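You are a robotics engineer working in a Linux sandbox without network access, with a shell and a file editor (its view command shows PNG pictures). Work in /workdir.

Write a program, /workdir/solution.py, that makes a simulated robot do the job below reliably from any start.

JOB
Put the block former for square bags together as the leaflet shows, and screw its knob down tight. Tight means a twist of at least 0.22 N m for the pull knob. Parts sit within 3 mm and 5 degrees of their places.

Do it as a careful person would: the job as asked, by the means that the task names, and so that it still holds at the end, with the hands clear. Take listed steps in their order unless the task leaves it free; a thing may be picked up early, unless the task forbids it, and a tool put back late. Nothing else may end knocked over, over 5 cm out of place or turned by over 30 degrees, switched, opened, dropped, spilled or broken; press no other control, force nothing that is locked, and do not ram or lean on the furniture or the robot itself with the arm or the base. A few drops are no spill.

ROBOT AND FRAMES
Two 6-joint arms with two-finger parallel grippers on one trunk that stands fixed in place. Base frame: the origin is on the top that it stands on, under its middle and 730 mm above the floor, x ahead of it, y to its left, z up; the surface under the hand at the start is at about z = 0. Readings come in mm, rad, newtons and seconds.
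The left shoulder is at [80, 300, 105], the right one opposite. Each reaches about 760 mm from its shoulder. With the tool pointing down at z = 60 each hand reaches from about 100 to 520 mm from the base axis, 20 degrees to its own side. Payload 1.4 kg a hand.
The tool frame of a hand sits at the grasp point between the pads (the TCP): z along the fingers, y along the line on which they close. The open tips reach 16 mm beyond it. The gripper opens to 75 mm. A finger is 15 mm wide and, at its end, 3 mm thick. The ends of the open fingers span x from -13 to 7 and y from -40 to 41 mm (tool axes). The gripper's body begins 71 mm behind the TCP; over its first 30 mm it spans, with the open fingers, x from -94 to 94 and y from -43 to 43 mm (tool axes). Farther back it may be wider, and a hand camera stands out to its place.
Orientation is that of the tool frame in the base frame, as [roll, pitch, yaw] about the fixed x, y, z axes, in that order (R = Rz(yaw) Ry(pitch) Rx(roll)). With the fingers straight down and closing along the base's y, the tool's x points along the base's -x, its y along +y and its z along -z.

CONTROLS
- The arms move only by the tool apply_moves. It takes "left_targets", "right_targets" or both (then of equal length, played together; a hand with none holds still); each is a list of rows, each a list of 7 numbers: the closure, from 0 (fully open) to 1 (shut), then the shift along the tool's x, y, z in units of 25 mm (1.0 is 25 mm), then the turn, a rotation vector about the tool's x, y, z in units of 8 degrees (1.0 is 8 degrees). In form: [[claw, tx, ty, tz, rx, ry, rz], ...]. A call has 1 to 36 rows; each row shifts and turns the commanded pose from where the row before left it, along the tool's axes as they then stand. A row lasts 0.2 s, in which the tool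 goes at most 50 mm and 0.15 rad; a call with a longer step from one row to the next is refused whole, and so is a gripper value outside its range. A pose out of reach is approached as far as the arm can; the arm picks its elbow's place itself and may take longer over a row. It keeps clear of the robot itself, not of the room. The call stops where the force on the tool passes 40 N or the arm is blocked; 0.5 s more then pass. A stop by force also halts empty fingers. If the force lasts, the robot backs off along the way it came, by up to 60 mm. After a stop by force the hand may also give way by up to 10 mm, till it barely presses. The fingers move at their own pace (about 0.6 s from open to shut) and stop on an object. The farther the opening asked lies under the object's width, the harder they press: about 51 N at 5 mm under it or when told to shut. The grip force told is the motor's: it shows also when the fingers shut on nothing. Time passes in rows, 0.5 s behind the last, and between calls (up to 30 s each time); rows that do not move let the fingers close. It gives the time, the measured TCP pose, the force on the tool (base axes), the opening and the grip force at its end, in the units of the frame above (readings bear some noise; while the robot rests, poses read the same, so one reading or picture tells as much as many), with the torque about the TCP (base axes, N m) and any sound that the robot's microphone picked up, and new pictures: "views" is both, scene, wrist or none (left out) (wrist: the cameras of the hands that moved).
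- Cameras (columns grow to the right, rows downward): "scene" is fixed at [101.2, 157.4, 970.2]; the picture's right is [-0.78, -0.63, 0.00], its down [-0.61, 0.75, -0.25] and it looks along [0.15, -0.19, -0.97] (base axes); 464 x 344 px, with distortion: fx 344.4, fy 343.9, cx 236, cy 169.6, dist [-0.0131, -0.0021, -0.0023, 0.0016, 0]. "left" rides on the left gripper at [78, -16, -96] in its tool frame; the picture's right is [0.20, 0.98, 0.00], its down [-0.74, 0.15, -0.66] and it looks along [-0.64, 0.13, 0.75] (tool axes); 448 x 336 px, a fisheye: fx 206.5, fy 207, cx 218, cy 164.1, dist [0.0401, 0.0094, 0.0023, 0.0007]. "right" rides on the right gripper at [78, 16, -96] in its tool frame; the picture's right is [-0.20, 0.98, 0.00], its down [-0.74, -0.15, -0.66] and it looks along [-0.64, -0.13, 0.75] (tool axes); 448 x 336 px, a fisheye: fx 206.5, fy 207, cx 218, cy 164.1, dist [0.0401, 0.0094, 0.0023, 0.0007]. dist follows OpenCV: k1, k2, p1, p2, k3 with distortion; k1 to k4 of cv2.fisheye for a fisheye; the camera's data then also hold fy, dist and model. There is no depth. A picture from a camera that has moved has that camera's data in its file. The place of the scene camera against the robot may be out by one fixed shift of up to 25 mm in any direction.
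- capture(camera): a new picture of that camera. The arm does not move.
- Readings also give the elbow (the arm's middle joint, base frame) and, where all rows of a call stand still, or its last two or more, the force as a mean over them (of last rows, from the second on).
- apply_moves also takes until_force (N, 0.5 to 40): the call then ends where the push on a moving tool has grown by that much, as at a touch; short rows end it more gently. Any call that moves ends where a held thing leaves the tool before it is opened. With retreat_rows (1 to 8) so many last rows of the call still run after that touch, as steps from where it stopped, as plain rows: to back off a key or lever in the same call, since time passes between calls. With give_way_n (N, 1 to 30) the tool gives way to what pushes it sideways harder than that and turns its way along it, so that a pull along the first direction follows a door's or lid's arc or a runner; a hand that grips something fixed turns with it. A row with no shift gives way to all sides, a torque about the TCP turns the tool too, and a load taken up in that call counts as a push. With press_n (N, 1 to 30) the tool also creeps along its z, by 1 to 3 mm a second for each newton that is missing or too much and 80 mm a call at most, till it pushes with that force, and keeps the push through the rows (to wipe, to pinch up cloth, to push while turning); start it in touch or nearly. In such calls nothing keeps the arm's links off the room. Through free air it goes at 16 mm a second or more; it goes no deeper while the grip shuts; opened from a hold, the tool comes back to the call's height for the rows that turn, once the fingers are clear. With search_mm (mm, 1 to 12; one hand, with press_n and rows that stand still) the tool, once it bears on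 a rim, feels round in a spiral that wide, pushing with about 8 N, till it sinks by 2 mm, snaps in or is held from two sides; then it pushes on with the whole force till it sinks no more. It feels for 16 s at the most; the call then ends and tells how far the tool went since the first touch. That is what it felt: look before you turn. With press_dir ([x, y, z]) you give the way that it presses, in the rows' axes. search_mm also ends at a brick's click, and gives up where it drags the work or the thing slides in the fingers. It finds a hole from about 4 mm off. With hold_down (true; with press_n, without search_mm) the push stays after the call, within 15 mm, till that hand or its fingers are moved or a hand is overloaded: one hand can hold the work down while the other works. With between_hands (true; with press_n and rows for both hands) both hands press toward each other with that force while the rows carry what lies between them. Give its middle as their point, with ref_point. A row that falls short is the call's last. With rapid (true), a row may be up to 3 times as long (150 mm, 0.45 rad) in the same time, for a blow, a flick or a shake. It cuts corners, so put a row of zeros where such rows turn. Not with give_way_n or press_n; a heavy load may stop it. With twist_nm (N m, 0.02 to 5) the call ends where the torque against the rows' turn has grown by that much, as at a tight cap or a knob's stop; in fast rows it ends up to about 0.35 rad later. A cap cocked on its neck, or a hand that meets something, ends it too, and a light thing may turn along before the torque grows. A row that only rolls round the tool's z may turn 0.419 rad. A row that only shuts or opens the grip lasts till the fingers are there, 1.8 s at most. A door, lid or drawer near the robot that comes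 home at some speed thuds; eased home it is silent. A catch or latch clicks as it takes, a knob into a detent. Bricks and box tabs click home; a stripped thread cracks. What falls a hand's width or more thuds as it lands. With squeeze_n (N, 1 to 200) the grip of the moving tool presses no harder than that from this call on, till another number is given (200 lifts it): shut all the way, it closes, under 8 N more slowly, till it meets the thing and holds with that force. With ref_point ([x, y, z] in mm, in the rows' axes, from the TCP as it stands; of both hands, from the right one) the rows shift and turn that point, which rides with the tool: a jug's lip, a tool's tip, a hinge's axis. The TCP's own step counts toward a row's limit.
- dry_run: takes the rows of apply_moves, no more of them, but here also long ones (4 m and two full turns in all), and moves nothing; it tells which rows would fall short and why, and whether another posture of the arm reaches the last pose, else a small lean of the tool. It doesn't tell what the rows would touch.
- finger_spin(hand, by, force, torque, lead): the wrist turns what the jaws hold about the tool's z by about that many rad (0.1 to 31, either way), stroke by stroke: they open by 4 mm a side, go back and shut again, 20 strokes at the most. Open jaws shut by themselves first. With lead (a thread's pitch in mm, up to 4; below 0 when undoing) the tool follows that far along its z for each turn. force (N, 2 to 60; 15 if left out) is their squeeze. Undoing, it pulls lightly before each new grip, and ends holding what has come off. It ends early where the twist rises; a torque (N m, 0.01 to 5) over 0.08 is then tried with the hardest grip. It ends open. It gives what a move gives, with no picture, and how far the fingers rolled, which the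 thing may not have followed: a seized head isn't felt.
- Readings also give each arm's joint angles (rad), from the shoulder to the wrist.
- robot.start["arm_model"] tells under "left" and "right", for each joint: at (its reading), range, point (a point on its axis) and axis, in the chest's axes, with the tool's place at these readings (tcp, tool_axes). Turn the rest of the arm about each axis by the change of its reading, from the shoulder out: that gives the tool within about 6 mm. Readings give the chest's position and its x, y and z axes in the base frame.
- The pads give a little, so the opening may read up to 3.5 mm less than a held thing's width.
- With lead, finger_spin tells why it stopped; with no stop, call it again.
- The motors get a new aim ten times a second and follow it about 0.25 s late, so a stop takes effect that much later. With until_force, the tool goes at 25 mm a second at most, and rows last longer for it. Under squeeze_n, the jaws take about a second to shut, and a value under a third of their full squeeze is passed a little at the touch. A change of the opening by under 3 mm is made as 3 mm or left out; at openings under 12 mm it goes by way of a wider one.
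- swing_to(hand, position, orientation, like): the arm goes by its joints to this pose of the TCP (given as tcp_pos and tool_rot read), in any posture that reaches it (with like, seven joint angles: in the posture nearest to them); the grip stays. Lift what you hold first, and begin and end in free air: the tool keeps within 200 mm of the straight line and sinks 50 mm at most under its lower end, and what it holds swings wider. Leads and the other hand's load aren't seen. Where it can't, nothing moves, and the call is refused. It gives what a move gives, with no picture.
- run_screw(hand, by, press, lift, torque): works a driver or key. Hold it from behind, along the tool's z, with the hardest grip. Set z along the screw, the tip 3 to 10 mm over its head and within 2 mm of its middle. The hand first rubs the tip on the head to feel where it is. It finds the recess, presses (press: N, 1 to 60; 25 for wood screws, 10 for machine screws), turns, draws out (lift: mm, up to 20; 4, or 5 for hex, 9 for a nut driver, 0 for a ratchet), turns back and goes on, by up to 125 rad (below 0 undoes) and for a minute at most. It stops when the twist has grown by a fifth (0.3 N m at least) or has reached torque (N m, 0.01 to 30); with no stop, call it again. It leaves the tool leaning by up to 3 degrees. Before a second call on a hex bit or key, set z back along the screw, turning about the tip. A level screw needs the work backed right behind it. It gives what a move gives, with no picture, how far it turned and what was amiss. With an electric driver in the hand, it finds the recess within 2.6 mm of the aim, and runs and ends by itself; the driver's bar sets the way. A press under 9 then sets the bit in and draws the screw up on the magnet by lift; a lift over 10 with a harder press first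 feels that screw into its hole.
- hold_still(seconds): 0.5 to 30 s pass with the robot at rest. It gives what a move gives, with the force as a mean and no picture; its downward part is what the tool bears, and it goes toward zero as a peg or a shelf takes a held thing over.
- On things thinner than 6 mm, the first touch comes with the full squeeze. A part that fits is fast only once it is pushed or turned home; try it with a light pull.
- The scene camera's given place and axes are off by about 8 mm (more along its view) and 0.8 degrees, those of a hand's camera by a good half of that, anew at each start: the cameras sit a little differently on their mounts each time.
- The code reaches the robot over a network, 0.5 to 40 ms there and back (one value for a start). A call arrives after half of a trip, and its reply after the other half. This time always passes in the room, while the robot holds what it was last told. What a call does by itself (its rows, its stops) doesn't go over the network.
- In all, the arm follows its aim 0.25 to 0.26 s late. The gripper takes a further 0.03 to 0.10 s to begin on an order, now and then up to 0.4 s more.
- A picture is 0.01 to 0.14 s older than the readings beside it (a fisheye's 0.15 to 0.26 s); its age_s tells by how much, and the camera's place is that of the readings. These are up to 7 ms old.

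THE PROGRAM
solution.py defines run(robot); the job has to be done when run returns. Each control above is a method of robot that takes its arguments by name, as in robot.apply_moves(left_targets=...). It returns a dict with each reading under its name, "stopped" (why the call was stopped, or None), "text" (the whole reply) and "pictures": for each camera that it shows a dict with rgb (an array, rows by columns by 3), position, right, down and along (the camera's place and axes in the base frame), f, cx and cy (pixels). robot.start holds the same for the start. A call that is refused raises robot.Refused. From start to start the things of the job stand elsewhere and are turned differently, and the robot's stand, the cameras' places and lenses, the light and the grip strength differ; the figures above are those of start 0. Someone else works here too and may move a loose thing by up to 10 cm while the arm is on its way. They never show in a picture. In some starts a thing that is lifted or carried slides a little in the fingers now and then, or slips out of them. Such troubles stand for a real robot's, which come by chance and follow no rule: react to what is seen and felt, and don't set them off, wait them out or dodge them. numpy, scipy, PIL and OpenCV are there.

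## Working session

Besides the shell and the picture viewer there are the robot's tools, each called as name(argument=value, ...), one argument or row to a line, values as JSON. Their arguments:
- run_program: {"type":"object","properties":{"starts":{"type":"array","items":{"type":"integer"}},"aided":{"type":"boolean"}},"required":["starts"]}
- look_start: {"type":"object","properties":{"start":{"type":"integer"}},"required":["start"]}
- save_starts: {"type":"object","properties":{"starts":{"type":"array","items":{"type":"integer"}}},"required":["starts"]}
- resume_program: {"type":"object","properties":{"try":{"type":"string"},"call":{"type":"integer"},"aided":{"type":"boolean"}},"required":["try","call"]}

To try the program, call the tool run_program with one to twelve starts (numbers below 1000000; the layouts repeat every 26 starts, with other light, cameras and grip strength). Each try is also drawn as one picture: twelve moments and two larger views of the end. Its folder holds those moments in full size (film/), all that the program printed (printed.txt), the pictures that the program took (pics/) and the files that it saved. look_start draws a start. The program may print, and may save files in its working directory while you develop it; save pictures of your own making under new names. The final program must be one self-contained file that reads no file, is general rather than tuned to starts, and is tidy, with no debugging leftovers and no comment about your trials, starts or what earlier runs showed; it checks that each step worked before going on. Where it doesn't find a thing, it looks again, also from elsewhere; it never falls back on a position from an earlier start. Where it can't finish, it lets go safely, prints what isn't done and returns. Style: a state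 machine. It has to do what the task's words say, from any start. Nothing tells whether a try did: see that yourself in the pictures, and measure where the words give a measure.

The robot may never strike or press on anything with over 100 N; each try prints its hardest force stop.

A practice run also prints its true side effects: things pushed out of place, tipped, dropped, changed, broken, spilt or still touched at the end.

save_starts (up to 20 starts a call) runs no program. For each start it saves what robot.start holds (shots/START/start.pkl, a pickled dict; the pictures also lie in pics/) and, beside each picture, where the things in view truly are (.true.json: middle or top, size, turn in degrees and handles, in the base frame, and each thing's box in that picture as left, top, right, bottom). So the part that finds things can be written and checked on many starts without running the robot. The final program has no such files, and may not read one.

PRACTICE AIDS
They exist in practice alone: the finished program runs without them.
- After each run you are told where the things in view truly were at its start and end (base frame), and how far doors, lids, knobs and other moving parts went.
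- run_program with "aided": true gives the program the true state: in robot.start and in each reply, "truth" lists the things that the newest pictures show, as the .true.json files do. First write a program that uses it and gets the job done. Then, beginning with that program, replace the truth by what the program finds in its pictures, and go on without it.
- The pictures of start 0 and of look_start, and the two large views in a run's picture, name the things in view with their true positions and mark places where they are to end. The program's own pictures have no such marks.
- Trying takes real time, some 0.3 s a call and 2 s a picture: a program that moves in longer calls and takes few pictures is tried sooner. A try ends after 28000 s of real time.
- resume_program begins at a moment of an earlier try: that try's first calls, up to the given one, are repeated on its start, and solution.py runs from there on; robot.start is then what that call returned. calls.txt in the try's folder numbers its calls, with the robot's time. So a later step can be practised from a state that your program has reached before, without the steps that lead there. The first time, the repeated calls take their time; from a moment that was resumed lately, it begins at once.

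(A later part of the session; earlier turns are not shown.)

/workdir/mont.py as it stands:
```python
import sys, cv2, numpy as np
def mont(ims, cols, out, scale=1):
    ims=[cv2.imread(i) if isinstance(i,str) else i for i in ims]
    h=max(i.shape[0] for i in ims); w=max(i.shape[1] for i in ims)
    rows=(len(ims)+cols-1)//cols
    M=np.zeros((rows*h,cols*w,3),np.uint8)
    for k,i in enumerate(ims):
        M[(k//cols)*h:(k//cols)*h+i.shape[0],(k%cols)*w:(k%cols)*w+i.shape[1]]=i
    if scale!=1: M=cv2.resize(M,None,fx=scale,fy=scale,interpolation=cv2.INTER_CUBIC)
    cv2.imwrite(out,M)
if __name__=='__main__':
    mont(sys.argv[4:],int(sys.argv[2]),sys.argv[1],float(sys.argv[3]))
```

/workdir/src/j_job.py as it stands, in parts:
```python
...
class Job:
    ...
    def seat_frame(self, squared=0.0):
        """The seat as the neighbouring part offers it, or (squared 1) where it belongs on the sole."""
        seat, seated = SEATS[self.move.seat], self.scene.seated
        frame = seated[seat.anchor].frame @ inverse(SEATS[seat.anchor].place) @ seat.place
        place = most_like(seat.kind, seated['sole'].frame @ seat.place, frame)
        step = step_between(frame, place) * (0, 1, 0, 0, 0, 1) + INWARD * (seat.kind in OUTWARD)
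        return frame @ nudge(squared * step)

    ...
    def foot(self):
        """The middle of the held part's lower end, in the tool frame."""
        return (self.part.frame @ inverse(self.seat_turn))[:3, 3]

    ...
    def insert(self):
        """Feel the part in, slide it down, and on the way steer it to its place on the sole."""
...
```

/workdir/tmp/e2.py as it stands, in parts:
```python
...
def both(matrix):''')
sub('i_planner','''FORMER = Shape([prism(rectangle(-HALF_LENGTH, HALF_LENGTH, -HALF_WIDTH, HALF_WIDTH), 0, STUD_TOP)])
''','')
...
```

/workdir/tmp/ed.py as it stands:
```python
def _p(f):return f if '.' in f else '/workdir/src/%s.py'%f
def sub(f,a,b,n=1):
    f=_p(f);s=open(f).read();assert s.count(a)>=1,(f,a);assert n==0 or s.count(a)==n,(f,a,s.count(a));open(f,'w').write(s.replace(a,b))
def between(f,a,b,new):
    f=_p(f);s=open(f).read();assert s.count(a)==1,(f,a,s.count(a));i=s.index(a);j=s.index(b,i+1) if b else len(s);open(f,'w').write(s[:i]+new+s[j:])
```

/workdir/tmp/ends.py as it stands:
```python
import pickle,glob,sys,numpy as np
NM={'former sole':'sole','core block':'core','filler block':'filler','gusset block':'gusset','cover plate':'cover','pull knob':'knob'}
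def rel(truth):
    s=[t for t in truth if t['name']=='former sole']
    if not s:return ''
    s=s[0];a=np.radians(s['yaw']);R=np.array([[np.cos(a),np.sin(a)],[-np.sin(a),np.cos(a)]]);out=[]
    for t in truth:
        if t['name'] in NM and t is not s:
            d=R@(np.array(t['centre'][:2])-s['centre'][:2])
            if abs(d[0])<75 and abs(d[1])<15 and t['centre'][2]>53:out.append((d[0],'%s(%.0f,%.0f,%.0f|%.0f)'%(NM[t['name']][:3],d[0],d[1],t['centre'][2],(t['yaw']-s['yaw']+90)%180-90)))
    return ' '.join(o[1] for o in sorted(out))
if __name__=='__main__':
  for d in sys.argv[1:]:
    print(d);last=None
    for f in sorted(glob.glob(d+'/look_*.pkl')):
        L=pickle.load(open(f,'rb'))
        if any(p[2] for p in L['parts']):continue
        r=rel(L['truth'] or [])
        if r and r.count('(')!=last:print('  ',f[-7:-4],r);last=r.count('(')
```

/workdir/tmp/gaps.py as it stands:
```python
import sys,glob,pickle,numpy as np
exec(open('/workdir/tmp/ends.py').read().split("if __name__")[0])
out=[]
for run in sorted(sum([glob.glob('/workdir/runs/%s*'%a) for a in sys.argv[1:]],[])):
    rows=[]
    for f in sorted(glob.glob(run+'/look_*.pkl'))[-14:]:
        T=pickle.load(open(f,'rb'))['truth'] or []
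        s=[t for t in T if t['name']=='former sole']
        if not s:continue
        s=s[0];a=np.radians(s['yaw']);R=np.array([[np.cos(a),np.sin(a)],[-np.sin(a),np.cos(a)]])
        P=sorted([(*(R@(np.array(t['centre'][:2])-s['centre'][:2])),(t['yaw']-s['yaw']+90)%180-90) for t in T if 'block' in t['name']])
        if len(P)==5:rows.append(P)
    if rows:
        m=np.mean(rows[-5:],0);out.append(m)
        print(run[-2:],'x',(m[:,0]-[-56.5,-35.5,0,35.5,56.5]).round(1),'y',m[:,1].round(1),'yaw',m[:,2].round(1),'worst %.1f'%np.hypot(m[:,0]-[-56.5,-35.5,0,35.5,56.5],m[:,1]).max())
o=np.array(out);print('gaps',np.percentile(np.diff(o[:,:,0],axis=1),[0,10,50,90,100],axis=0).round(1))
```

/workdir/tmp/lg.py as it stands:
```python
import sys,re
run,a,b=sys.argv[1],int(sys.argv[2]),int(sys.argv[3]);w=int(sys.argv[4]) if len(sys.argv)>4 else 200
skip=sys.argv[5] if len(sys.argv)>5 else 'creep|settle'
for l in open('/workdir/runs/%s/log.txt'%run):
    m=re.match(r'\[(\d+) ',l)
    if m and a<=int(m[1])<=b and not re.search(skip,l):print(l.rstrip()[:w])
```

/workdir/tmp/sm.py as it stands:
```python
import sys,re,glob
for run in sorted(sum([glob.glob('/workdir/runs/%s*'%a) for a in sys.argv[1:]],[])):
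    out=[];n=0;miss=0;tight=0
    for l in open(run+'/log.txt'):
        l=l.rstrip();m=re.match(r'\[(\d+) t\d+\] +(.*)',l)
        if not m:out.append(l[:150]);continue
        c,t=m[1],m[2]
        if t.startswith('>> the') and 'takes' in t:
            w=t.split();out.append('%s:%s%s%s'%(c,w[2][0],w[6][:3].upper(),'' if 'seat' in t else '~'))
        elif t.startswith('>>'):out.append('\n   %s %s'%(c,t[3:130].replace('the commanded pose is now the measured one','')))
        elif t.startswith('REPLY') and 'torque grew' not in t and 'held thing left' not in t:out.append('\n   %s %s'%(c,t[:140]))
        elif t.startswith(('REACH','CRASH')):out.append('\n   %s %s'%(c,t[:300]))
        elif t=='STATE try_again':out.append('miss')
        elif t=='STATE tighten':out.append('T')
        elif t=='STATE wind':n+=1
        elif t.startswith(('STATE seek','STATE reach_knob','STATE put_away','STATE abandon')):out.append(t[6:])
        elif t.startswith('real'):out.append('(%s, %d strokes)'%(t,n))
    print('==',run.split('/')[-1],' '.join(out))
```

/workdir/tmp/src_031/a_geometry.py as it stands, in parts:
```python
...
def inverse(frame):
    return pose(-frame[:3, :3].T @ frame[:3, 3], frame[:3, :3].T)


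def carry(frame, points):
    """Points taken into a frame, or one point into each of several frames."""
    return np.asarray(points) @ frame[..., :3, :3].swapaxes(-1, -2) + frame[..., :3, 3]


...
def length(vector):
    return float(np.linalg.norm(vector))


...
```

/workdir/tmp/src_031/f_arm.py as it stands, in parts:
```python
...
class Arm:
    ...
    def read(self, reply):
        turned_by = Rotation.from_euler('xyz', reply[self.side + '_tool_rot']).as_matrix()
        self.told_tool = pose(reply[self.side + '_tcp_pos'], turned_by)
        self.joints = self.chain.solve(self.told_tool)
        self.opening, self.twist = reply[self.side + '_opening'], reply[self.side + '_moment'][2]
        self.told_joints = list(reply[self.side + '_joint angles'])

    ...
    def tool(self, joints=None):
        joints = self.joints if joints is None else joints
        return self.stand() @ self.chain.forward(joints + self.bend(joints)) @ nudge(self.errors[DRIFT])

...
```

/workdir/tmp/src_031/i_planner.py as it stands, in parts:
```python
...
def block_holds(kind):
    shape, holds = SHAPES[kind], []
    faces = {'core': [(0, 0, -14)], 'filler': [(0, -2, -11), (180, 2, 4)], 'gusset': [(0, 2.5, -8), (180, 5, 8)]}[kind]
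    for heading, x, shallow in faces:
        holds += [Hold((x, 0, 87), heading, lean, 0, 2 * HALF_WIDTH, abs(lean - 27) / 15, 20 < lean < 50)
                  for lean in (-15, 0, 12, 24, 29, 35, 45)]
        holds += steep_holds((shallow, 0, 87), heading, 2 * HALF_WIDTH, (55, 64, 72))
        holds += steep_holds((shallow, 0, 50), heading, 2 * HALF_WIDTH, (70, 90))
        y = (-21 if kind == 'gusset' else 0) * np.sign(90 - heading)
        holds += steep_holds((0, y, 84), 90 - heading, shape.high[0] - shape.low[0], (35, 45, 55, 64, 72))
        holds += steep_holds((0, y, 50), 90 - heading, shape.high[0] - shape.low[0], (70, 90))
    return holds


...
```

View /workdir/tmp/v.png

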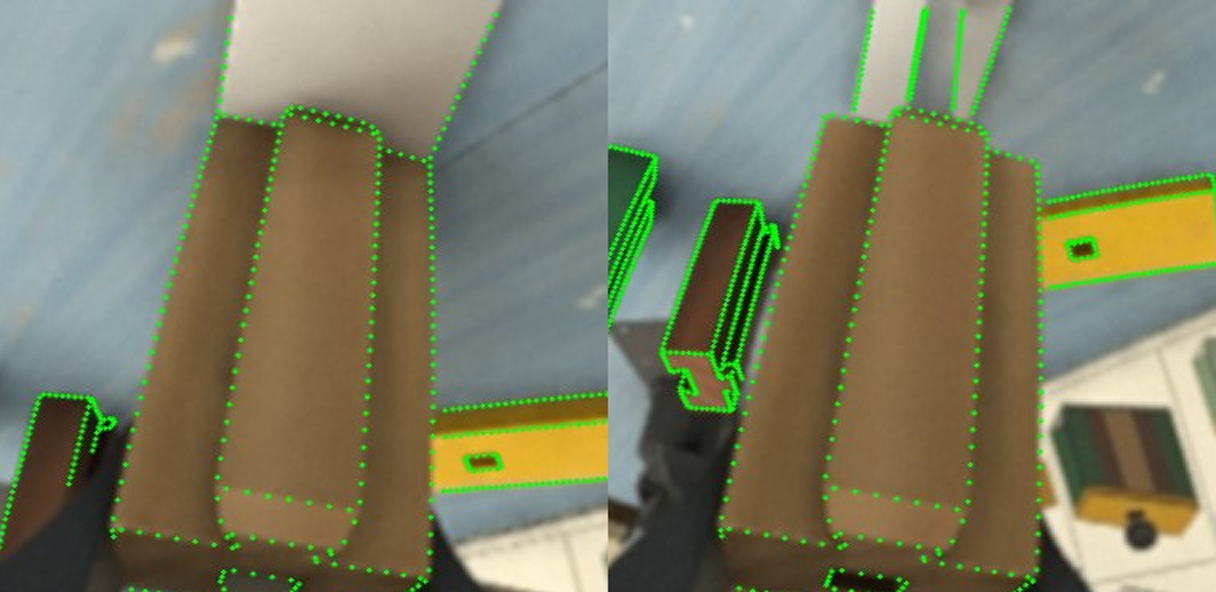

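```bash
cd /workdir && cat > /tmp/e1.py <<'EOF'
exec(open('tmp/ed.py').read())
between('j_job', "        foot = carry(inverse(self.seat_frame()) @ self.arm.tool(), self.foot())", "    def insert(self):", """        seat, foot = SEATS[self.move.seat], carry(inverse(self.seat_frame()) @ self.arm.tool(), self.foot())
        beside = length(foot[:2]) > (5 if seat.kind in OUTWARD else 12)
        return not beside and foot[2] < seat.slide - (-1 if seat.kind == 'knob' else 12)

""")
EOF
python3 /tmp/e1.py; python3 tmp/lg.py 032_start91 54 150 200 'STATE (align)|creep True|settle' | cut -c1-200
```

```text
[54 t120] REPLY apply_moves stopped in row 18 (left hand): the held thing left the tool; the commanded pose is now the measured one ['heard: thud']
[54 t120] >> set_down: the left arm stopped: stopped in row 18 (left hand): the held thing left the tool; the commanded pose is now the measured one
[54 t120] STATE recover
[56 t122] >> the core has slipped out of the hand
[59 t126] STATE review
[61 t128]   FORGET core [352.  97.  50.] None
[61 t128] look 16 l kno s0.82 c0.92 u1, cor FAIL s0.19 c-0.62 u34
[63 t136] look 17 l sol s0.72 c0.96 u9, NEW cor[318, 201, 29] up[-0.9, -0.5, 0.0] s0.88 c0.94 r314
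[63 t136]   FORGET core [352.  97.  50.] None
[63 t136] STATE plan
[63 t136] >> the left hand takes the sole to its seat
[63 t136] STATE approach
[66 t146] look 18 l sol s0.74 c0.89 u11, RE sol[218, 206, 62] up[0.0, 0.0, 1.0] s0.76 c0.89 r193
[66 t146] STATE grasp
[69 t154] look 19 l sol s0.83 c0.92 u3
[77 t163] look 20 l sol* s0.89 c0.95 u0, cor FAIL s0.43 c0.71 u4
[77 t163] STATE set_down
[79 t170] look 21 l sol* s0.86 c0.92 u1, fil s0.90 c0.92 u1
[83 t174] STATE release
[87 t179] look 22 l sol= s0.90 c0.93 u3
[87 t179]   MISFIT  | TRUE
[87 t179] STATE plan
[87 t179] >> the left hand takes the core to a free spot
[87 t179] STATE approach
[91 t191] look 23 l cor FAIL s0.29 c0.79 u14, kno s0.86 c0.92 u0, gus s0.74 c0.97 u1, sol= s0.92 c0.83 u1, RE cor[309, 202, 27] up[-1.0, -0.0, 0.0] s0.87 c0.86 r213
[91 t191] STATE plan
[91 t191] >> the left hand takes the core to a free spot
[91 t191] STATE approach
[95 t207] look 24 l cor s0.91 c0.96 u4, sol= s0.92 c0.54 u2
[95 t207] STATE grasp
[98 t214] look 25 l cor s0.91 c0.95 u8, kno s0.90 c0.91 u1, sol= s0.87 c0.83 u3
[106 t224] look 26 l cor* s0.90 c0.86 u0, kno s0.90 c0.88 u2, sol= s0.95 c0.79 u3
[106 t224] STATE set_down
[109 t234] look 27 l cor* s0.84 c0.80 u0, kno s0.79 c0.34 u2, sol= s0.92 c0.79 u0
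[113 t239] STATE release
[117 t244] look 28 l cor s0.91 c0.95 u3, kno s0.74 c0.58 u1, sol= s0.92 c0.88 u1
[117 t244]   MISFIT  | TRUE
[117 t244] STATE plan
[117 t244] >> the left hand takes the core to its seat
[117 t244] STATE approach
[120 t253] look 29 l cor s0.89 c0.94 u3, gus s0.88 c0.97 u1, sol= s0.91 c0.84 u1
[120 t253] STATE grasp
[123 t262] look 30 l cor s0.89 c0.94 u2, gus s0.85 c0.95 u0, kno s0.84 c0.82 u1, sol= s0.92 c0.79 u1
[131 t272] look 31 l cor* s0.94 c0.95 u0, gus s0.86 c0.97 u3, kno s0.83 c0.79 u1, sol= s0.93 c0.80 u1
[131 t272] STATE bring
[134 t281] look 32 l cor* s0.80 c0.78 u1 est [  1.7  56.7 145.5] yaw -1.2 | true [  2.   58.1 143. ] yaw 0 tilt 179
[136 t284] look 33 l cor* s0.80 c0.83 u0 est [ -1.9  59.8 126.9] yaw 0.5 | true [ -1.  60. 124.] yaw 1 tilt 180
[136 t284] >> bring: the former is not seen where it should be
[136 t284] STATE recover
[137 t285] STATE put_away
[138 t286] STATE set_down
[140 t290] look 34 l cor* s0.74 c0.84 u0, sol= s0.89 c0.82 u1
[144 t295] STATE release
[148 t300] look 35 l kno s0.80 c0.89 u9, cor s0.85 c0.82 u5, sol= s0.94 c0.88 u1
[148 t300]   MISFIT  | TRUE
[148 t300] STATE plan
[148 t300] >> the left hand takes the core to its seat
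[148 t300] STATE approach
```

```bash
cd /workdir && python3 mont.py tmp/v.png 2 0.7 runs/032_start91/dbg_032.jpg runs/032_start91/dbg_033.jpg; grep -n "bring: the former" runs/03[12]*/log.txt runs/02[458]*/log.txt | cut -c1-120
```

```text
runs/031_start71/log.txt:47:[81 t160] >> bring: the former is not seen where it should be
runs/032_start91/log.txt:87:[136 t284] >> bring: the former is not seen where it should be
runs/028_start66/log.txt:80:[126 t311] >> bring: the former is not seen where it should be
```

View /workdir/tmp/v.png

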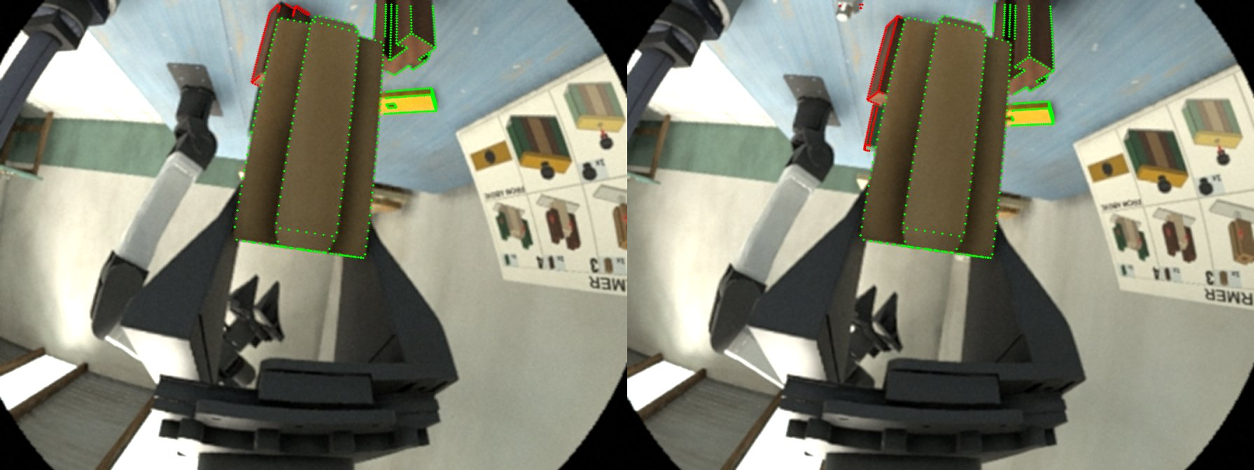

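```bash
cd /workdir && cat > /tmp/e1.py <<'EOF'
exec(open('tmp/ed.py').read())
sub('i_planner', """    for heading, x, shallow in faces:
        holds += [Hold((x, 0, 87), heading, lean, 0, 2 * HALF_WIDTH, abs(lean - 27) / 15, 20 < lean < 50)
""", """    steepest = 35 if kind == 'core' else 45
    for heading, x, shallow in faces:
        holds += [Hold((x, 0, 87), heading, lean, 0, 2 * HALF_WIDTH, abs(lean - 27) / 15, 24 <= lean <= steepest)
""")
EOF
python3 /tmp/e1.py; rm -rf runs/00* runs/01*; du -sh runs
```

```text
5.6G	runs
```

run_program(
  starts=[92,93,94,95,96,97,98,99,100,101,102,103],
  aided=true,
)

```text
start 92: the program ran to its end; ended at 747 s after 386 calls; force stops 0; side effects: none; picture: runs/033_start92/film.png
truly, at the start (base frame, mm): former sole middle [461.0, 54.0, 63.0], turned 147.0 degrees; core block middle [180.0, 87.0, 50.0], turned -122.0 degrees; filler block middle [319.0, 144.0, 50.0], turned 142.0 degrees; gusset block middle [315.0, 341.0, 50.0], turned -117.0 degrees; filler block middle [201.0, -15.0, 50.0], turned 45.0 degrees; gusset block middle [198.0, -145.0, 50.0], turned 153.0 degrees; cover plate middle [319.0, -147.0, 6.0], turned 43.0 degrees; pull knob middle [531.0, 214.0, 18.0], turned 10.0 degrees; leaflet middle [482.0, -241.0, 133.0], turned -134.0 degrees
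truly, at the end (base frame, mm): former sole middle [336.0, 30.0, 63.0], turned 45.0 degrees; core block middle [336.0, 31.0, 56.0], turned -136.0 degrees; filler block middle [311.0, 7.0, 56.0], turned -136.0 degrees; gusset block middle [296.0, -8.0, 56.0], turned -136.0 degrees; filler block middle [362.0, 55.0, 56.0], turned 44.0 degrees; gusset block middle [198.0, -145.0, 50.0], turned 153.0 degrees; cover plate middle [201.0, 144.0, 6.0], turned 91.0 degrees; pull knob middle [531.0, 214.0, 18.0], turned 10.0 degrees; leaflet middle [482.0, -241.0, 133.0], turned -134.0 degrees

start 93: the program ran to its end; ended at 1239 s after 684 calls; force stops 0; side effects: none; picture: runs/033_start93/film.png
truly, at the start (base frame, mm): former sole middle [393.0, 11.0, 63.0], turned -53.0 degrees; core block middle [220.0, 221.0, 50.0], turned -160.0 degrees; filler block middle [362.0, 155.0, 50.0], turned 90.0 degrees; gusset block middle [283.0, 72.0, 50.0], turned 6.0 degrees; filler block middle [259.0, -192.0, 50.0], turned 166.0 degrees; gusset block middle [220.0, -56.0, 50.0], turned 16.0 degrees; cover plate middle [399.0, -174.0, 6.0], turned 81.0 degrees; pull knob middle [327.0, 227.0, 18.0], turned 77.0 degrees; leaflet middle [594.0, 53.0, 133.0], turned -87.0 degrees; banded white bag stack middle [610.0, 560.0, 19.0], turned 2.0 degrees
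truly, at the end (base frame, mm): former sole middle [170.0, 73.0, 63.0], turned -71.0 degrees; core block middle [170.0, 73.0, 56.0], turned 108.0 degrees; gusset block middle [188.0, 20.0, 56.0], turned -72.0 degrees; filler block middle [181.0, 40.0, 56.0], turned -72.0 degrees; gusset block middle [153.0, 127.0, 56.0], turned 108.0 degrees; cover plate middle [170.0, 73.0, 112.0], turned 109.0 degrees; pull knob middle [170.0, 73.0, 135.0], turned -153.0 degrees

start 94: the program ran to its end; ended at 1367 s after 605 calls; force stops 0; side effects: none; picture: runs/033_start94/film.png
truly, at the start (base frame, mm): former sole middle [545.0, 316.0, 63.0], turned 36.0 degrees; core block middle [485.0, 432.0, 50.0], turned 74.0 degrees; filler block middle [281.0, 232.0, 50.0], turned 32.0 degrees; gusset block middle [398.0, 287.0, 50.0], turned 102.0 degrees; filler block middle [364.0, -24.0, 50.0], turned 107.0 degrees; gusset block middle [275.0, 112.0, 50.0], turned 80.0 degrees; cover plate middle [111.0, -159.0, 6.0], turned -64.0 degrees; pull knob middle [470.0, -27.0, 18.0], turned -45.0 degrees; leaflet middle [597.0, -132.0, 133.0], turned -133.0 degrees
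truly, at the end (base frame, mm): former sole middle [211.0, -29.0, 63.0], turned -75.0 degrees; core block middle [211.0, -30.0, 56.0], turned -74.0 degrees; filler block middle [221.0, -63.0, 56.0], turned -74.0 degrees; gusset block middle [226.0, -84.0, 56.0], turned -74.0 degrees; filler block middle [201.0, 4.0, 56.0], turned 105.0 degrees; gusset block middle [196.0, 24.0, 56.0], turned 105.0 degrees; cover plate middle [156.0, -230.0, 6.0], turned -64.0 degrees; pull knob middle [470.0, -27.0, 18.0], turned -45.0 degrees

start 95: the program ran to its end; ended at 1095 s after 630 calls; force stops 0; side effects: none; picture: runs/033_start95/film.png
truly, at the start (base frame, mm): former sole middle [466.0, 254.0, 63.0], turned 25.0 degrees; core block middle [307.0, 192.0, 50.0], turned 180.0 degrees; filler block middle [581.0, 317.0, 50.0], turned 112.0 degrees; gusset block middle [485.0, 85.0, 50.0], turned 41.0 degrees; filler block middle [385.0, 122.0, 50.0], turned 135.0 degrees; gusset block middle [128.0, -38.0, 50.0], turned -108.0 degrees; cover plate middle [142.0, 56.0, 6.0], turned -46.0 degrees; pull knob middle [399.0, 356.0, 18.0], turned 113.0 degrees; leaflet middle [598.0, -34.0, 133.0], turned -139.0 degrees
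truly, at the end (base frame, mm): former sole middle [283.0, 48.0, 63.0], turned -74.0 degrees; core block middle [282.0, 48.0, 56.0], turned 106.0 degrees; filler block middle [292.0, 14.0, 56.0], turned -74.0 degrees; gusset block middle [267.0, 102.0, 56.0], turned 106.0 degrees; filler block middle [272.0, 82.0, 56.0], turned 106.0 degrees; gusset block middle [298.0, -6.0, 56.0], turned -74.0 degrees; cover plate middle [283.0, 48.0, 112.0], turned -74.0 degrees; pull knob middle [283.0, 48.0, 135.0], turned -85.0 degrees

start 96: the program ran to its end; ended at 1179 s after 639 calls; force stops 0; side effects: none; picture: runs/033_start96/film.png
truly, at the start (base frame, mm): former sole middle [185.0, 40.0, 63.0], turned -103.0 degrees; core block middle [283.0, 173.0, 50.0], turned 82.0 degrees; filler block middle [436.0, 235.0, 50.0], turned -133.0 degrees; gusset block middle [299.0, 351.0, 50.0], turned 158.0 degrees; filler block middle [303.0, 82.0, 50.0], turned -48.0 degrees; gusset block middle [437.0, 89.0, 50.0], turned -19.0 degrees; cover plate middle [406.0, -38.0, 6.0], turned 102.0 degrees; pull knob middle [170.0, 268.0, 18.0], turned 98.0 degrees; leaflet middle [636.0, 202.0, 133.0], turned -97.0 degrees
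truly, at the end (base frame, mm): former sole middle [224.0, -61.0, 63.0], turned -110.0 degrees; core block middle [224.0, -61.0, 56.0], turned 70.0 degrees; filler block middle [236.0, -28.0, 56.0], turned 70.0 degrees; gusset block middle [244.0, -8.0, 56.0], turned 70.0 degrees; filler block middle [212.0, -94.0, 56.0], turned -110.0 degrees; gusset block middle [205.0, -114.0, 56.0], turned -110.0 degrees; cover plate middle [224.0, -61.0, 112.0], turned 70.0 degrees; pull knob middle [224.0, -61.0, 135.0], turned -3.0 degrees

start 97: the program ran to its end; ended at 1035 s after 575 calls; force stops 0; side effects: none; picture: runs/033_start97/film.png
truly, at the start (base frame, mm): former sole middle [319.0, 239.0, 63.0], turned -12.0 degrees; core block middle [461.0, 322.0, 50.0], turned 179.0 degrees; filler block middle [478.0, 178.0, 50.0], turned 82.0 degrees; gusset block middle [697.0, 346.0, 50.0], turned -127.0 degrees; filler block middle [280.0, 119.0, 50.0], turned -51.0 degrees; gusset block middle [368.0, 139.0, 50.0], turned 131.0 degrees; cover plate middle [95.0, 115.0, 6.0], turned 26.0 degrees; pull knob middle [369.0, 525.0, 18.0], turned 68.0 degrees; leaflet middle [622.0, 56.0, 133.0], turned -144.0 degrees
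truly, at the end (base frame, mm): former sole middle [208.0, -74.0, 63.0], turned -92.0 degrees; core block middle [208.0, -74.0, 56.0], turned 88.0 degrees; filler block middle [210.0, -38.0, 56.0], turned 87.0 degrees; gusset block middle [206.0, -130.0, 56.0], turned -92.0 degrees; filler block middle [207.0, -109.0, 56.0], turned -92.0 degrees; gusset block middle [211.0, -15.0, 56.0], turned 87.0 degrees; cover plate middle [207.0, -74.0, 112.0], turned 87.0 degrees; pull knob middle [208.0, -74.0, 135.0], turned 151.0 degrees

start 98: the program ran to its end; ended at 938 s after 523 calls; force stops 0; side effects: none; picture: runs/033_start98/film.png
truly, at the start (base frame, mm): former sole middle [119.0, 73.0, 63.0], turned 102.0 degrees; core block middle [359.0, -10.0, 50.0], turned -132.0 degrees; filler block middle [300.0, 505.0, 50.0], turned 113.0 degrees; gusset block middle [265.0, 322.0, 50.0], turned 134.0 degrees; filler block middle [249.0, -162.0, 50.0], turned -79.0 degrees; gusset block middle [299.0, 124.0, 50.0], turned -101.0 degrees; cover plate middle [62.0, -109.0, 6.0], turned 1.0 degrees; pull knob middle [400.0, 84.0, 18.0], turned -43.0 degrees; leaflet middle [595.0, 115.0, 133.0], turned -94.0 degrees; banded white bag stack middle [610.0, 660.0, 19.0], turned 2.0 degrees
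truly, at the end (base frame, mm): former sole middle [205.0, 4.0, 63.0], turned 90.0 degrees; core block middle [205.0, 4.0, 56.0], turned -90.0 degrees; filler block middle [204.0, 39.0, 56.0], turned 90.0 degrees; gusset block middle [205.0, 60.0, 56.0], turned 90.0 degrees; filler block middle [204.0, -32.0, 56.0], turned -90.0 degrees; gusset block middle [204.0, -53.0, 56.0], turned -90.0 degrees; cover plate middle [205.0, 4.0, 112.0], turned 90.0 degrees; pull knob middle [205.0, 4.0, 135.0], turned -85.0 degrees

start 99: the program ran to its end; ended at 1164 s after 620 calls; force stops 0; side effects: none; picture: runs/033_start99/film.png
truly, at the start (base frame, mm): former sole middle [385.0, 196.0, 63.0], turned -1.0 degrees; core block middle [356.0, -32.0, 50.0], turned 96.0 degrees; filler block middle [155.0, 72.0, 50.0], turned -84.0 degrees; gusset block middle [128.0, -79.0, 50.0], turned -168.0 degrees; filler block middle [469.0, -258.0, 50.0], turned -20.0 degrees; gusset block middle [264.0, -350.0, 50.0], turned 31.0 degrees; cover plate middle [292.0, -147.0, 6.0], turned -32.0 degrees; pull knob middle [301.0, 59.0, 18.0], turned 155.0 degrees; leaflet middle [622.0, -58.0, 133.0], turned -89.0 degrees; banded white bag stack middle [660.0, 510.0, 19.0], turned 2.0 degrees
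truly, at the end (base frame, mm): former sole middle [201.0, 83.0, 63.0], turned -108.0 degrees; core block middle [201.0, 84.0, 56.0], turned 72.0 degrees; filler block middle [191.0, 51.0, 56.0], turned -108.0 degrees; gusset block middle [184.0, 30.0, 56.0], turned -108.0 degrees; filler block middle [212.0, 118.0, 56.0], turned 72.0 degrees; gusset block middle [219.0, 140.0, 56.0], turned 72.0 degrees; cover plate middle [201.0, 84.0, 112.0], turned 74.0 degrees; pull knob middle [201.0, 83.0, 135.0], turned 53.0 degrees

start 100: the program ran to its end; ended at 1026 s after 554 calls; force stops 0; side effects: none; picture: runs/033_start100/film.png
truly, at the start (base frame, mm): former sole middle [135.0, 43.0, 63.0], turned 140.0 degrees; core block middle [376.0, 303.0, 50.0], turned -68.0 degrees; filler block middle [298.0, -42.0, 50.0], turned 118.0 degrees; gusset block middle [396.0, 0.0, 50.0], turned 107.0 degrees; filler block middle [332.0, 172.0, 50.0], turned 31.0 degrees; gusset block middle [457.0, -82.0, 50.0], turned 92.0 degrees; cover plate middle [281.0, -164.0, 6.0], turned -2.0 degrees; pull knob middle [262.0, 84.0, 18.0], turned -111.0 degrees; leaflet middle [639.0, -18.0, 133.0], turned -93.0 degrees; banded white bag stack middle [660.0, 610.0, 19.0], turned 2.0 degrees
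truly, at the end (base frame, mm): former sole middle [166.0, 27.0, 63.0], turned 84.0 degrees; core block middle [167.0, 27.0, 56.0], turned -96.0 degrees; filler block middle [170.0, 63.0, 56.0], turned 86.0 degrees; gusset block middle [161.0, -29.0, 56.0], turned -96.0 degrees; filler block middle [164.0, -8.0, 56.0], turned -96.0 degrees; gusset block middle [172.0, 85.0, 56.0], turned 86.0 degrees; cover plate middle [167.0, 27.0, 112.0], turned 84.0 degrees; pull knob middle [166.0, 27.0, 135.0], turned 152.0 degrees

start 101: the program ran to its end; ended at 959 s after 521 calls; force stops 0; side effects: none; picture: runs/033_start101/film.png
truly, at the start (base frame, mm): former sole middle [457.0, -149.0, 63.0], turned 110.0 degrees; core block middle [449.0, 142.0, 50.0], turned -168.0 degrees; filler block middle [172.0, 187.0, 50.0], turned -126.0 degrees; gusset block middle [368.0, 210.0, 50.0], turned 119.0 degrees; filler block middle [212.0, -174.0, 50.0], turned -119.0 degrees; gusset block middle [357.0, -226.0, 50.0], turned -102.0 degrees; cover plate middle [283.0, -343.0, 6.0], turned -147.0 degrees; pull knob middle [207.0, 126.0, 18.0], turned -90.0 degrees; leaflet middle [660.0, 56.0, 133.0], turned -93.0 degrees; banded white bag stack middle [660.0, 510.0, 19.0], turned 2.0 degrees
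truly, at the end (base frame, mm): former sole middle [252.0, -23.0, 63.0], turned 84.0 degrees; core block middle [251.0, -23.0, 56.0], turned 84.0 degrees; filler block middle [255.0, 12.0, 56.0], turned 84.0 degrees; gusset block middle [257.0, 33.0, 56.0], turned 85.0 degrees; filler block middle [248.0, -58.0, 56.0], turned -96.0 degrees; gusset block middle [245.0, -80.0, 56.0], turned -96.0 degrees; cover plate middle [251.0, -23.0, 112.0], turned -95.0 degrees; pull knob middle [252.0, -23.0, 135.0], turned -86.0 degrees

start 102: the program ran to its end; ended at 1585 s after 859 calls; force stops 0; side effects: none; picture: runs/033_start102/film.png
truly, at the start (base frame, mm): former sole middle [323.0, -29.0, 63.0], turned -76.0 degrees; core block middle [469.0, -213.0, 50.0], turned -29.0 degrees; filler block middle [220.0, 39.0, 50.0], turned -96.0 degrees; gusset block middle [245.0, -137.0, 50.0], turned 11.0 degrees; filler block middle [368.0, -347.0, 50.0], turned -127.0 degrees; gusset block middle [524.0, -354.0, 50.0], turned -59.0 degrees; cover plate middle [523.0, -481.0, 6.0], turned 60.0 degrees; pull knob middle [377.0, -243.0, 18.0], turned 103.0 degrees; banded white bag stack middle [247.0, 474.0, 19.0], turned 47.0 degrees; leaflet middle [699.0, -9.0, 133.0], turned -40.0 degrees
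truly, at the end (base frame, mm): former sole middle [330.0, 0.0, 63.0], turned -103.0 degrees; core block middle [330.0, 0.0, 56.0], turned 76.0 degrees; filler block middle [338.0, 35.0, 56.0], turned 76.0 degrees; gusset block middle [316.0, -54.0, 56.0], turned -104.0 degrees; filler block middle [322.0, -33.0, 56.0], turned -104.0 degrees; gusset block middle [343.0, 56.0, 56.0], turned 76.0 degrees; cover plate middle [331.0, 0.0, 112.0], turned 76.0 degrees; pull knob middle [330.0, 0.0, 135.0], turned 29.0 degrees; banded white bag stack middle [247.0, 474.0, 19.0], turned 47.0 degrees

start 103: the program ran to its end; ended at 1076 s after 604 calls; force stops 0; side effects: none; picture: runs/033_start103/film.png
truly, at the start (base frame, mm): former sole middle [383.0, -16.0, 63.0], turned -166.0 degrees; core block middle [655.0, 75.0, 50.0], turned -142.0 degrees; filler block middle [385.0, 170.0, 50.0], turned 33.0 degrees; gusset block middle [484.0, -149.0, 50.0], turned -69.0 degrees; filler block middle [260.0, -122.0, 50.0], turned 89.0 degrees; gusset block middle [117.0, -81.0, 50.0], turned -176.0 degrees; cover plate middle [245.0, 86.0, 6.0], turned 3.0 degrees; pull knob middle [455.0, 140.0, 18.0], turned 154.0 degrees; leaflet middle [480.0, -334.0, 133.0], turned -177.0 degrees
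truly, at the end (base frame, mm): former sole middle [225.0, 41.0, 63.0], turned 97.0 degrees; core block middle [225.0, 40.0, 56.0], turned 98.0 degrees; filler block middle [230.0, 6.0, 56.0], turned -82.0 degrees; gusset block middle [233.0, -15.0, 56.0], turned -82.0 degrees; filler block middle [221.0, 75.0, 56.0], turned 98.0 degrees; gusset block middle [218.0, 96.0, 56.0], turned 97.0 degrees; cover plate middle [225.0, 41.0, 112.0], turned -83.0 degrees; pull knob middle [225.0, 41.0, 135.0], turned 23.0 degrees; leaflet middle [480.0, -334.0, 133.0], turned -177.0 degrees
```

```bash
cd /workdir && export OMP_NUM_THREADS=1 && python3 tmp/gaps.py 033 && python3 tmp/sm.py 033 | cut -c1-260 | uniq -f1 | head -120
```

```text
00 x [0.9 1.  0.6 1.1 2.4] y [-0.6 -0.9 -0.1 -0.3  0.2] yaw [-0.2 -0.2 -0.2  1.2  1.2] worst 2.4
01 x [-0.8  0.3 -0.1 -0.4 -0.3] y [0.8 0.8 1.  1.  0.9] yaw [0.2 0.  0.  0.  1. ] worst 1.1
02 x [-0.8 -0.2 -0.4 -1.1 -0.9] y [ 0.1  0.1 -0.1 -0.5 -1.6] yaw [-0.6 -0.6 -0.6 -0.6 -1. ] worst 1.9
03 x [ 0.3  0.1 -0.2 -0.8 -0.8] y [-1.4 -0.8 -0.2 -0.1 -0.1] yaw [0.6 0.6 0.6 0.8 0.6] worst 1.5
92 x [-164.8  -19.7  -33.9  -34.8  -20.4] y [-26.2   1.4   1.4   0.7  -0.7] yaw [-72.  -1.  -1.  -1.  -1.] worst 166.9
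93 x [-0.   0.5 -0.2 -0.4 -0.6] y [ 1.6  0.7  0.1 -0.1 -0.1] yaw [-0.8 -0.6 -0.6 -0.4 -0.4] worst 1.6
94 x [ 1.4  1.   1.  -0.1  0.5] y [-0.8 -1.1 -0.3  0.9  0.3] yaw [0. 0. 1. 1. 1.] worst 1.6
95 x [1.1 0.6 0.  0.3 0. ] y [-0.3 -0.6 -0.5  0.2  0.2] yaw [0.  0.  0.  0.  0.8] worst 1.1
96 x [ 0.5  0.8  0.4  0.3 -0. ] y [-0.  -0.2 -0.6 -0.1  0.2] yaw [-0.2 -0.2 -0.2 -0.2 -0.2] worst 0.8
97 x [-1.8 -0.5  0.  -0.5 -0.5] y [0.6 0.3 0.  0.6 0.4] yaw [-0.6 -0.6  0.   0.   0. ] worst 1.8
98 x [-0.1 -0.  -0.1 -1.  -0.7] y [1.5 0.9 0.6 1.1 1. ] yaw [0. 0. 0. 0. 0.] worst 1.5
99 x [-2.9 -1.5 -0.8 -1.4 -0.8] y [-0.1 -0.2 -0.2  0.2  0.2] yaw [0.  0.  0.  0.  0.2] worst 2.9
gaps [[ 20.5  21.2  34.5  20.7]
 [ 20.6  34.9  34.6  20.8]
 [ 21.4  35.2  35.   21.2]
 [ 22.3  36.   35.7  22.2]
 [166.2  36.2  36.   35.4]]
== 033_start100 39:rSOL 63:lCOR 114:rFIL 158:lFIL 204:rGUS 257:rGUS~ 281:lGUS 329:rCOV 366:rKNO T 
   554 The former is put together, and its knob is tight with 0.49 N m. (real 1260 s cpu 87, 17 strokes)
== 033_start101 39:rSOL 63:lCOR 115:lFIL 163:lFIL 220:rGUS 262:lGUS 308:rCOV 345:rKNO miss T 
   521 The former is put together, and its knob is tight with 0.51 N m. (real 1218 s cpu 88, 13 strokes)
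== 033_start102 39:lSOL 63:rCOR 115:rFIL miss 173:rFIL~ 
   188 set_down: the right arm stopped: stopped in row 6 (right hand): the held thing left the tool; the commanded pose is now the mea 
   190 the filler has slipped out of the hand 200:rFIL~ 226:rFIL 275:rGUS miss miss miss miss miss miss 
   426 try_again: the gusset does not go in put_away 438:lGUS 490:lGUS miss 
   594 align: a pose is out of reach for the left arm put_away 606:rGUS 656:rCOV 694:rKNO T 
   859 The former is put together, and its knob is tight with 0.50 N m. (real 1858 s cpu 134, 14 strokes)
== 033_start103 33:lCOV~ 58:lSOL 82:lCOR~ 106:lCOR 149:rFIL 207:lFIL 252:rGUS~ 277:lGUS 328:lGUS~ 353:lGUS 411:lCOV 453:lKNO T 
   604 The former is put together, and its knob is tight with 0.46 N m. (real 1246 s cpu 87, 13 strokes)
== 033_start92 37:lSOL 61:rCOR 109:rFIL 155:lFIL~ 180:rFIL 226:lGUS~ 251:rGUS miss 308:rCOV~ 
   332 plan: the gusset cannot be taken seek 
   386 Not done: the second gusset is not in place; the cover is not in place; the knob is not in place; the knob is not screwed down  (real 842 s cpu 130, 0 strokes)
== 033_start93 39:lSOL 63:lCOR 110:lFIL 161:rFIL miss miss miss miss 302:rGUS miss miss 418:lGUS~ 443:lGUS 495:rCOV 534:lKNO T 
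   684 The former is put together, and its knob is tight with 0.54 N m. (real 1481 s cpu 101, 13 strokes)
== 033_start94 39:lSOL 63:lCOR 112:lFIL miss 167:lFIL 208:lGUS 250:lGUS 309:rCOV~ 
   316 grasp: the cover is no longer seen 322:rCOV~ 
   328 REACH ["right hand out of reach, approached as far as the arm can: row 3 (row 3: the arm would meet the robot's body; short by 4.0 mm and 0.017 rad)"] 
   328 grasp: the right arm stopped: out of reach seek 335:rCOV~ 
   340 REACH ["right hand out of reach, approached as far as the arm can: row 4 (row 4: the arm would meet the robot's body; short by 3.0 mm and 0.017 rad)"] 
   340 grasp: the right arm stopped: out of reach seek 347:rCOV~ 
   353 REACH ["right hand out of reach, approached as far as the arm can: row 3 (row 3: the arm would meet the robot's body; short by 4.0 mm and 0.017 rad)"] 
   353 grasp: the right arm stopped: out of reach seek 360:rCOV~ 
   365 REACH ["right hand out of reach, approached as far as the arm can: row 4 (row 4: the arm would meet the robot's body; short by 4.0 mm and 0.017 rad)"] 
   365 grasp: the right arm stopped: out of reach seek 372:rCOV~ 
   378 REACH ["right hand out of reach, approached as far as the arm can: row 2 (row 2: the arm would meet the robot's body; short by 5.0 mm and 0.0 rad)"] 
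   378 grasp: the right arm stopped: out of reach seek 385:rCOV~ 
   390 REACH ["right hand out of reach, approached as far as the arm can: row 3 (row 3: the arm would meet the robot's body; short by 3.0 mm and 0.0 rad)"] 
   390 grasp: the right arm stopped: out of reach seek 397:rCOV~ 
   402 REACH ["right hand out of reach, approached as far as the arm can: row 3 (row 3: the arm would meet the robot's body; short by 4.0 mm and 0.0 rad)"] 
   402 grasp: the right arm stopped: out of reach seek 409:rCOV~ 
   414 REACH ["right hand out of reach, approached as far as the arm can: row 3 (row 3: the arm would meet the robot's body; short by 4.0 mm and 0.0 rad)"] 
   414 grasp: the right arm stopped: out of reach seek 421:rCOV~ 
   426 REACH ["right hand out of reach, approached as far as the arm can: row 3 (row 3: the arm would meet the robot's body; short by 4.0 mm and 0.0 rad)"] 
   426 grasp: the right arm stopped: out of reach seek 433:rCOV~ 
   439 REACH ["right hand out of reach, approached as far as the arm can: row 1 (row 1: the arm would meet the robot's body; short by 7.0 mm and 0.017 rad)"] 
   439 grasp: the right arm stopped: out of reach seek 446:rCOV~ 
   451 REACH ["right hand out of reach, approached as far as the arm can: row 3 (row 3: the arm would meet the robot's body; short by 4.0 mm and 0.0 rad)"] 
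   451 grasp: the right arm stopped: out of reach seek 458:rCOV~ 
   463 REACH ["right hand out of reach, approached as far as the arm can: row 3 (row 3: the arm would meet the robot's body; short by 5.0 mm and 0.0 rad)"] 
   463 grasp: the right arm stopped: out of reach seek 470:rCOV~ 
   476 REACH ["right hand out of reach, approached as far as the arm can: row 2 (row 2: the arm would meet the robot's body; short by 5.0 mm and 0.0 rad)"] 
   476 grasp: the right arm stopped: out of reach seek 483:rCOV~ 
   488 REACH ["right hand out of reach, approached as far as the arm can: row 4 (row 4: the arm would meet the robot's body; short by 4.0 mm and 0.017 rad)"] 
   488 grasp: the right arm stopped: out of reach seek 495:rCOV~ 
   500 REACH ["right hand out of reach, approached as far as the arm can: row 3 (row 3: the arm would meet the robot's body; short by 4.0 mm and 0.0 rad)"] 
   500 grasp: the right arm stopped: out of reach seek 507:rCOV~ 
   512 REACH ["right hand out of reach, approached as far as the arm can: row 4 (row 4: the arm would meet the robot's body; short by 3.0 mm and 0.017 rad)"] 
   512 grasp: the right arm stopped: out of reach seek 519:rCOV~ 
   524 REACH ["right hand out of reach, approached as far as the arm can: row 3 (row 3: the arm would meet the robot's body; short by 3.0 mm and 0.0 rad)"] 
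   524 grasp: the right arm stopped: out of reach seek 531:rCOV~ 
   537 REACH ["right hand out of reach, approached as far as the arm can: row 3 (row 3: the arm would meet the robot's body; short by 4.0 mm and 0.017 rad)"] 
   537 grasp: the right arm stopped: out of reach seek 544:rCOV~ 
   550 REACH ["right hand out of reach, approached as far as the arm can: row 2 (row 2: the arm would meet the robot's body; short by 7.0 mm and 0.0 rad)"] 
   550 grasp: the right arm stopped: out of reach seek 557:rCOV~ 
   563 REACH ["right hand out of reach, approached as far as the arm can: row 1 (row 1: the arm would meet the robot's body; short by 10.0 mm and 0.017 rad)"] 
   563 grasp: the right arm stopped: out of reach seek 570:rCOV~ 
   575 REACH ["right hand out of reach, approached as far as the arm can: row 3 (row 3: the arm would meet the robot's body; short by 5.0 mm and 0.0 rad)"] 
   575 grasp: the right arm stopped: out of reach seek 582:rCOV~ 
   587 REACH ["right hand out of reach, approached as far as the arm can: row 3 (row 3: the arm would meet the robot's body; short by 5.0 mm and 0.0 rad)"] 
   587 grasp: the right arm stopped: out of reach seek 594:rCOV~ 
   600 REACH ["right hand out of reach, approached as far as the arm can: row 3 (row 3: the arm would meet the robot's body; short by 3.0 mm and 0.017 rad)"] 
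   600 grasp: the right arm stopped: out of reach 
   605 Not done: the cover is not in place; the knob is not in place; the knob is not screwed down tight (real 1130 s cpu 118, 0 strokes)
== 033_start95 39:lSOL 63:lCOR 108:lFIL miss 177:lFIL~ 201:lFIL miss miss miss miss miss 319:lGUS miss 377:rGUS~ 402:lGUS 451:lCOV 486:lKNO T 
   630 The former is put together, and its knob is tight with 0.48 N m. (real 1323 s cpu 89, 13 strokes)
== 033_start96 39:lSOL 63:lCOR 122:lFIL 165:lFIL miss 278:lGUS miss miss 374:lGUS 419:rCOV 461:lKNO~ 486:lKNO T 
   639 The former is put together, and its knob is tight with 0.44 N m. (real 1439 s cpu 92, 13 strokes)
== 033_start97 39:lSOL 63:lCOR 112:lFIL 160:lFIL miss 221:lGUS 262:lGUS~ 265:lGUS~ 268:lGUS~ 293:rGUS miss 357:lCOV 397:lKNO 
   414 bring: the knob is not seen in the hand put_away 426:rKNO T 
   575 The former is put together, and its knob is tight with 0.45 N m. (real 1299 s cpu 84, 13 strokes)
== 033_start98 39:lSOL 63:rCOR 111:rFIL 166:lFIL 215:lGUS 259:lGUS 310:rCOV~ 335:rCOV 371:rKNO T 
   523 The former is put together, and its knob is tight with 0.46 N m. (real 1195 s cpu 85, 13 strokes)
== 033_start99 39:lFIL~ 63:lSOL 87:lCOR 130:rFIL miss miss 219:lFIL 267:lGUS 319:rGUS 401:rCOV 
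   416 grasp: the right arm stopped: stopped in row 1 (right hand): the held thing left the tool; the commanded pose is now the measur 
   418 the cover has slipped out of the hand 423:rCOV 460:rKNO T 
   620 The former is put together, and its knob is tight with 0.47 N m. (real 1404 s cpu 96, 14 strokes)
```

```bash
cd /workdir && ls runs/033_start92/job_3[0-9][0-9]* | head; ls runs/033_start94/job_3[0-3][0-9]*; cat tmp/plan.py | head -50; python3 mont.py tmp/v.png 2 1.0 $(ls runs/033_start92/film/* | tail -1) $(ls runs/033_start94/film/* | tail -1); ls runs/033_start92/film
```

```text
runs/033_start92/job_304_049_release.pkl
runs/033_start92/job_308_050_plan.pkl
runs/033_start92/job_308_051_approach.pkl
runs/033_start92/job_311_052_grasp.pkl
runs/033_start92/job_322_053_set_down.pkl
runs/033_start92/job_328_054_release.pkl
runs/033_start92/job_332_055_plan.pkl
runs/033_start92/job_332_056_recover.pkl
runs/033_start92/job_332_057_seek.pkl
runs/033_start92/job_334_058_plan.pkl
runs/033_start94/job_301_046_release.pkl
runs/033_start94/job_305_047_plan.pkl
runs/033_start94/job_305_048_inspect.pkl
runs/033_start94/job_309_049_plan.pkl
runs/033_start94/job_309_050_approach.pkl
runs/033_start94/job_313_051_grasp.pkl
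runs/033_start94/job_316_052_recover.pkl
runs/033_start94/job_319_053_review.pkl
runs/033_start94/job_322_054_plan.pkl
runs/033_start94/job_322_055_approach.pkl
runs/033_start94/job_326_056_grasp.pkl
runs/033_start94/job_328_057_recover.pkl
runs/033_start94/job_332_058_review.pkl
runs/033_start94/job_332_059_plan.pkl
runs/033_start94/job_332_060_seek.pkl
runs/033_start94/job_335_061_plan.pkl
runs/033_start94/job_335_062_approach.pkl
runs/033_start94/job_339_063_grasp.pkl
exec(open('/workdir/tmp/surv.py').read().split("if __name__")[0])
D=dict(start=pickle.load(open('shots/0/start.pkl','rb')))
def make(s):
    r=R();r.start=D['start'];rig=Rig(r);sc=Scene(rig)
    for a in rig.arms:a.joints=a.posture(-35,230,335,42)
    sc.cluttered[:]=False
    for t in LAY[s]:
        F=upright(*t['centre'][:2],t['yaw']*DEG)
        if t['name']=='leaflet':sc.leaflet=F;sc.wall=F@shift(y=130)
        elif t['name'] in NM:p=Part(NM[t['name']],F);rig.belief.enrol(p,doubt_on_table(1,1));sc.parts.append(p)
        else:sc.cluttered|=(np.abs(carry(inverse(F),TABLE_CELLS))[...,:2]<(135,105)).all(-1)
    return rig,sc
def desc(g):
    z=g.tool[:3,2];return 'l%.0f%s%s'%(np.degrees(np.arccos(-z[2]))*-np.sign(g.tool[2,0]),'x' if abs(g.tool[0,1])>.7 else '','n' if g.opening-g.width<14 else '')
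def go(s):
    rig,sc=make(s);P=Planner(sc);t=time.time();out=[]
    try:
        P.choose_site();out.append('site %s %.0f (%.1fs)'%(P.site[:2,3],yaw_of(P.site)/DEG,time.time()-t))
        for _ in range(25):
            todo=[x.kind for n,x in SEATS.items() if n not in sc.seated]
            if not todo:break
            m=P.next_move(todo[0]);c=P.pick_costs(m.part)[rig.arms.index(m.arm),[g is m.grasp for g in grasps_for(m.part.kind)].index(True)]
            out.append('%s%s:%s%s c%.0f'%('' if m.seat else 'RELAY ',m.part.kind[:3],m.arm.side[0],desc(m.grasp),c))
            if m.seat:m.part.frame=P.site@SEATS[m.seat].place;m.part.seat=m.seat;sc.seated[m.seat]=m.part
            else:m.part.frame=m.spot
    except Trouble as e:out.append('TROUBLE '+str(e))
    print(s,' | '.join(out),'%.0fs'%(time.time()-t),flush=True)
if __name__=='__main__':
    from multiprocessing import Pool
    Pool(2).map(go,[int(a) for a in sys.argv[1:]] or range(26),1)
00_0s.png
01_32s.png
02_71s.png
03_97s.png
04_141s.png
05_177s.png
06_245s.png
07_303s.png
08_426s.png
09_529s.png
10_696s.png
11_747s.png
```

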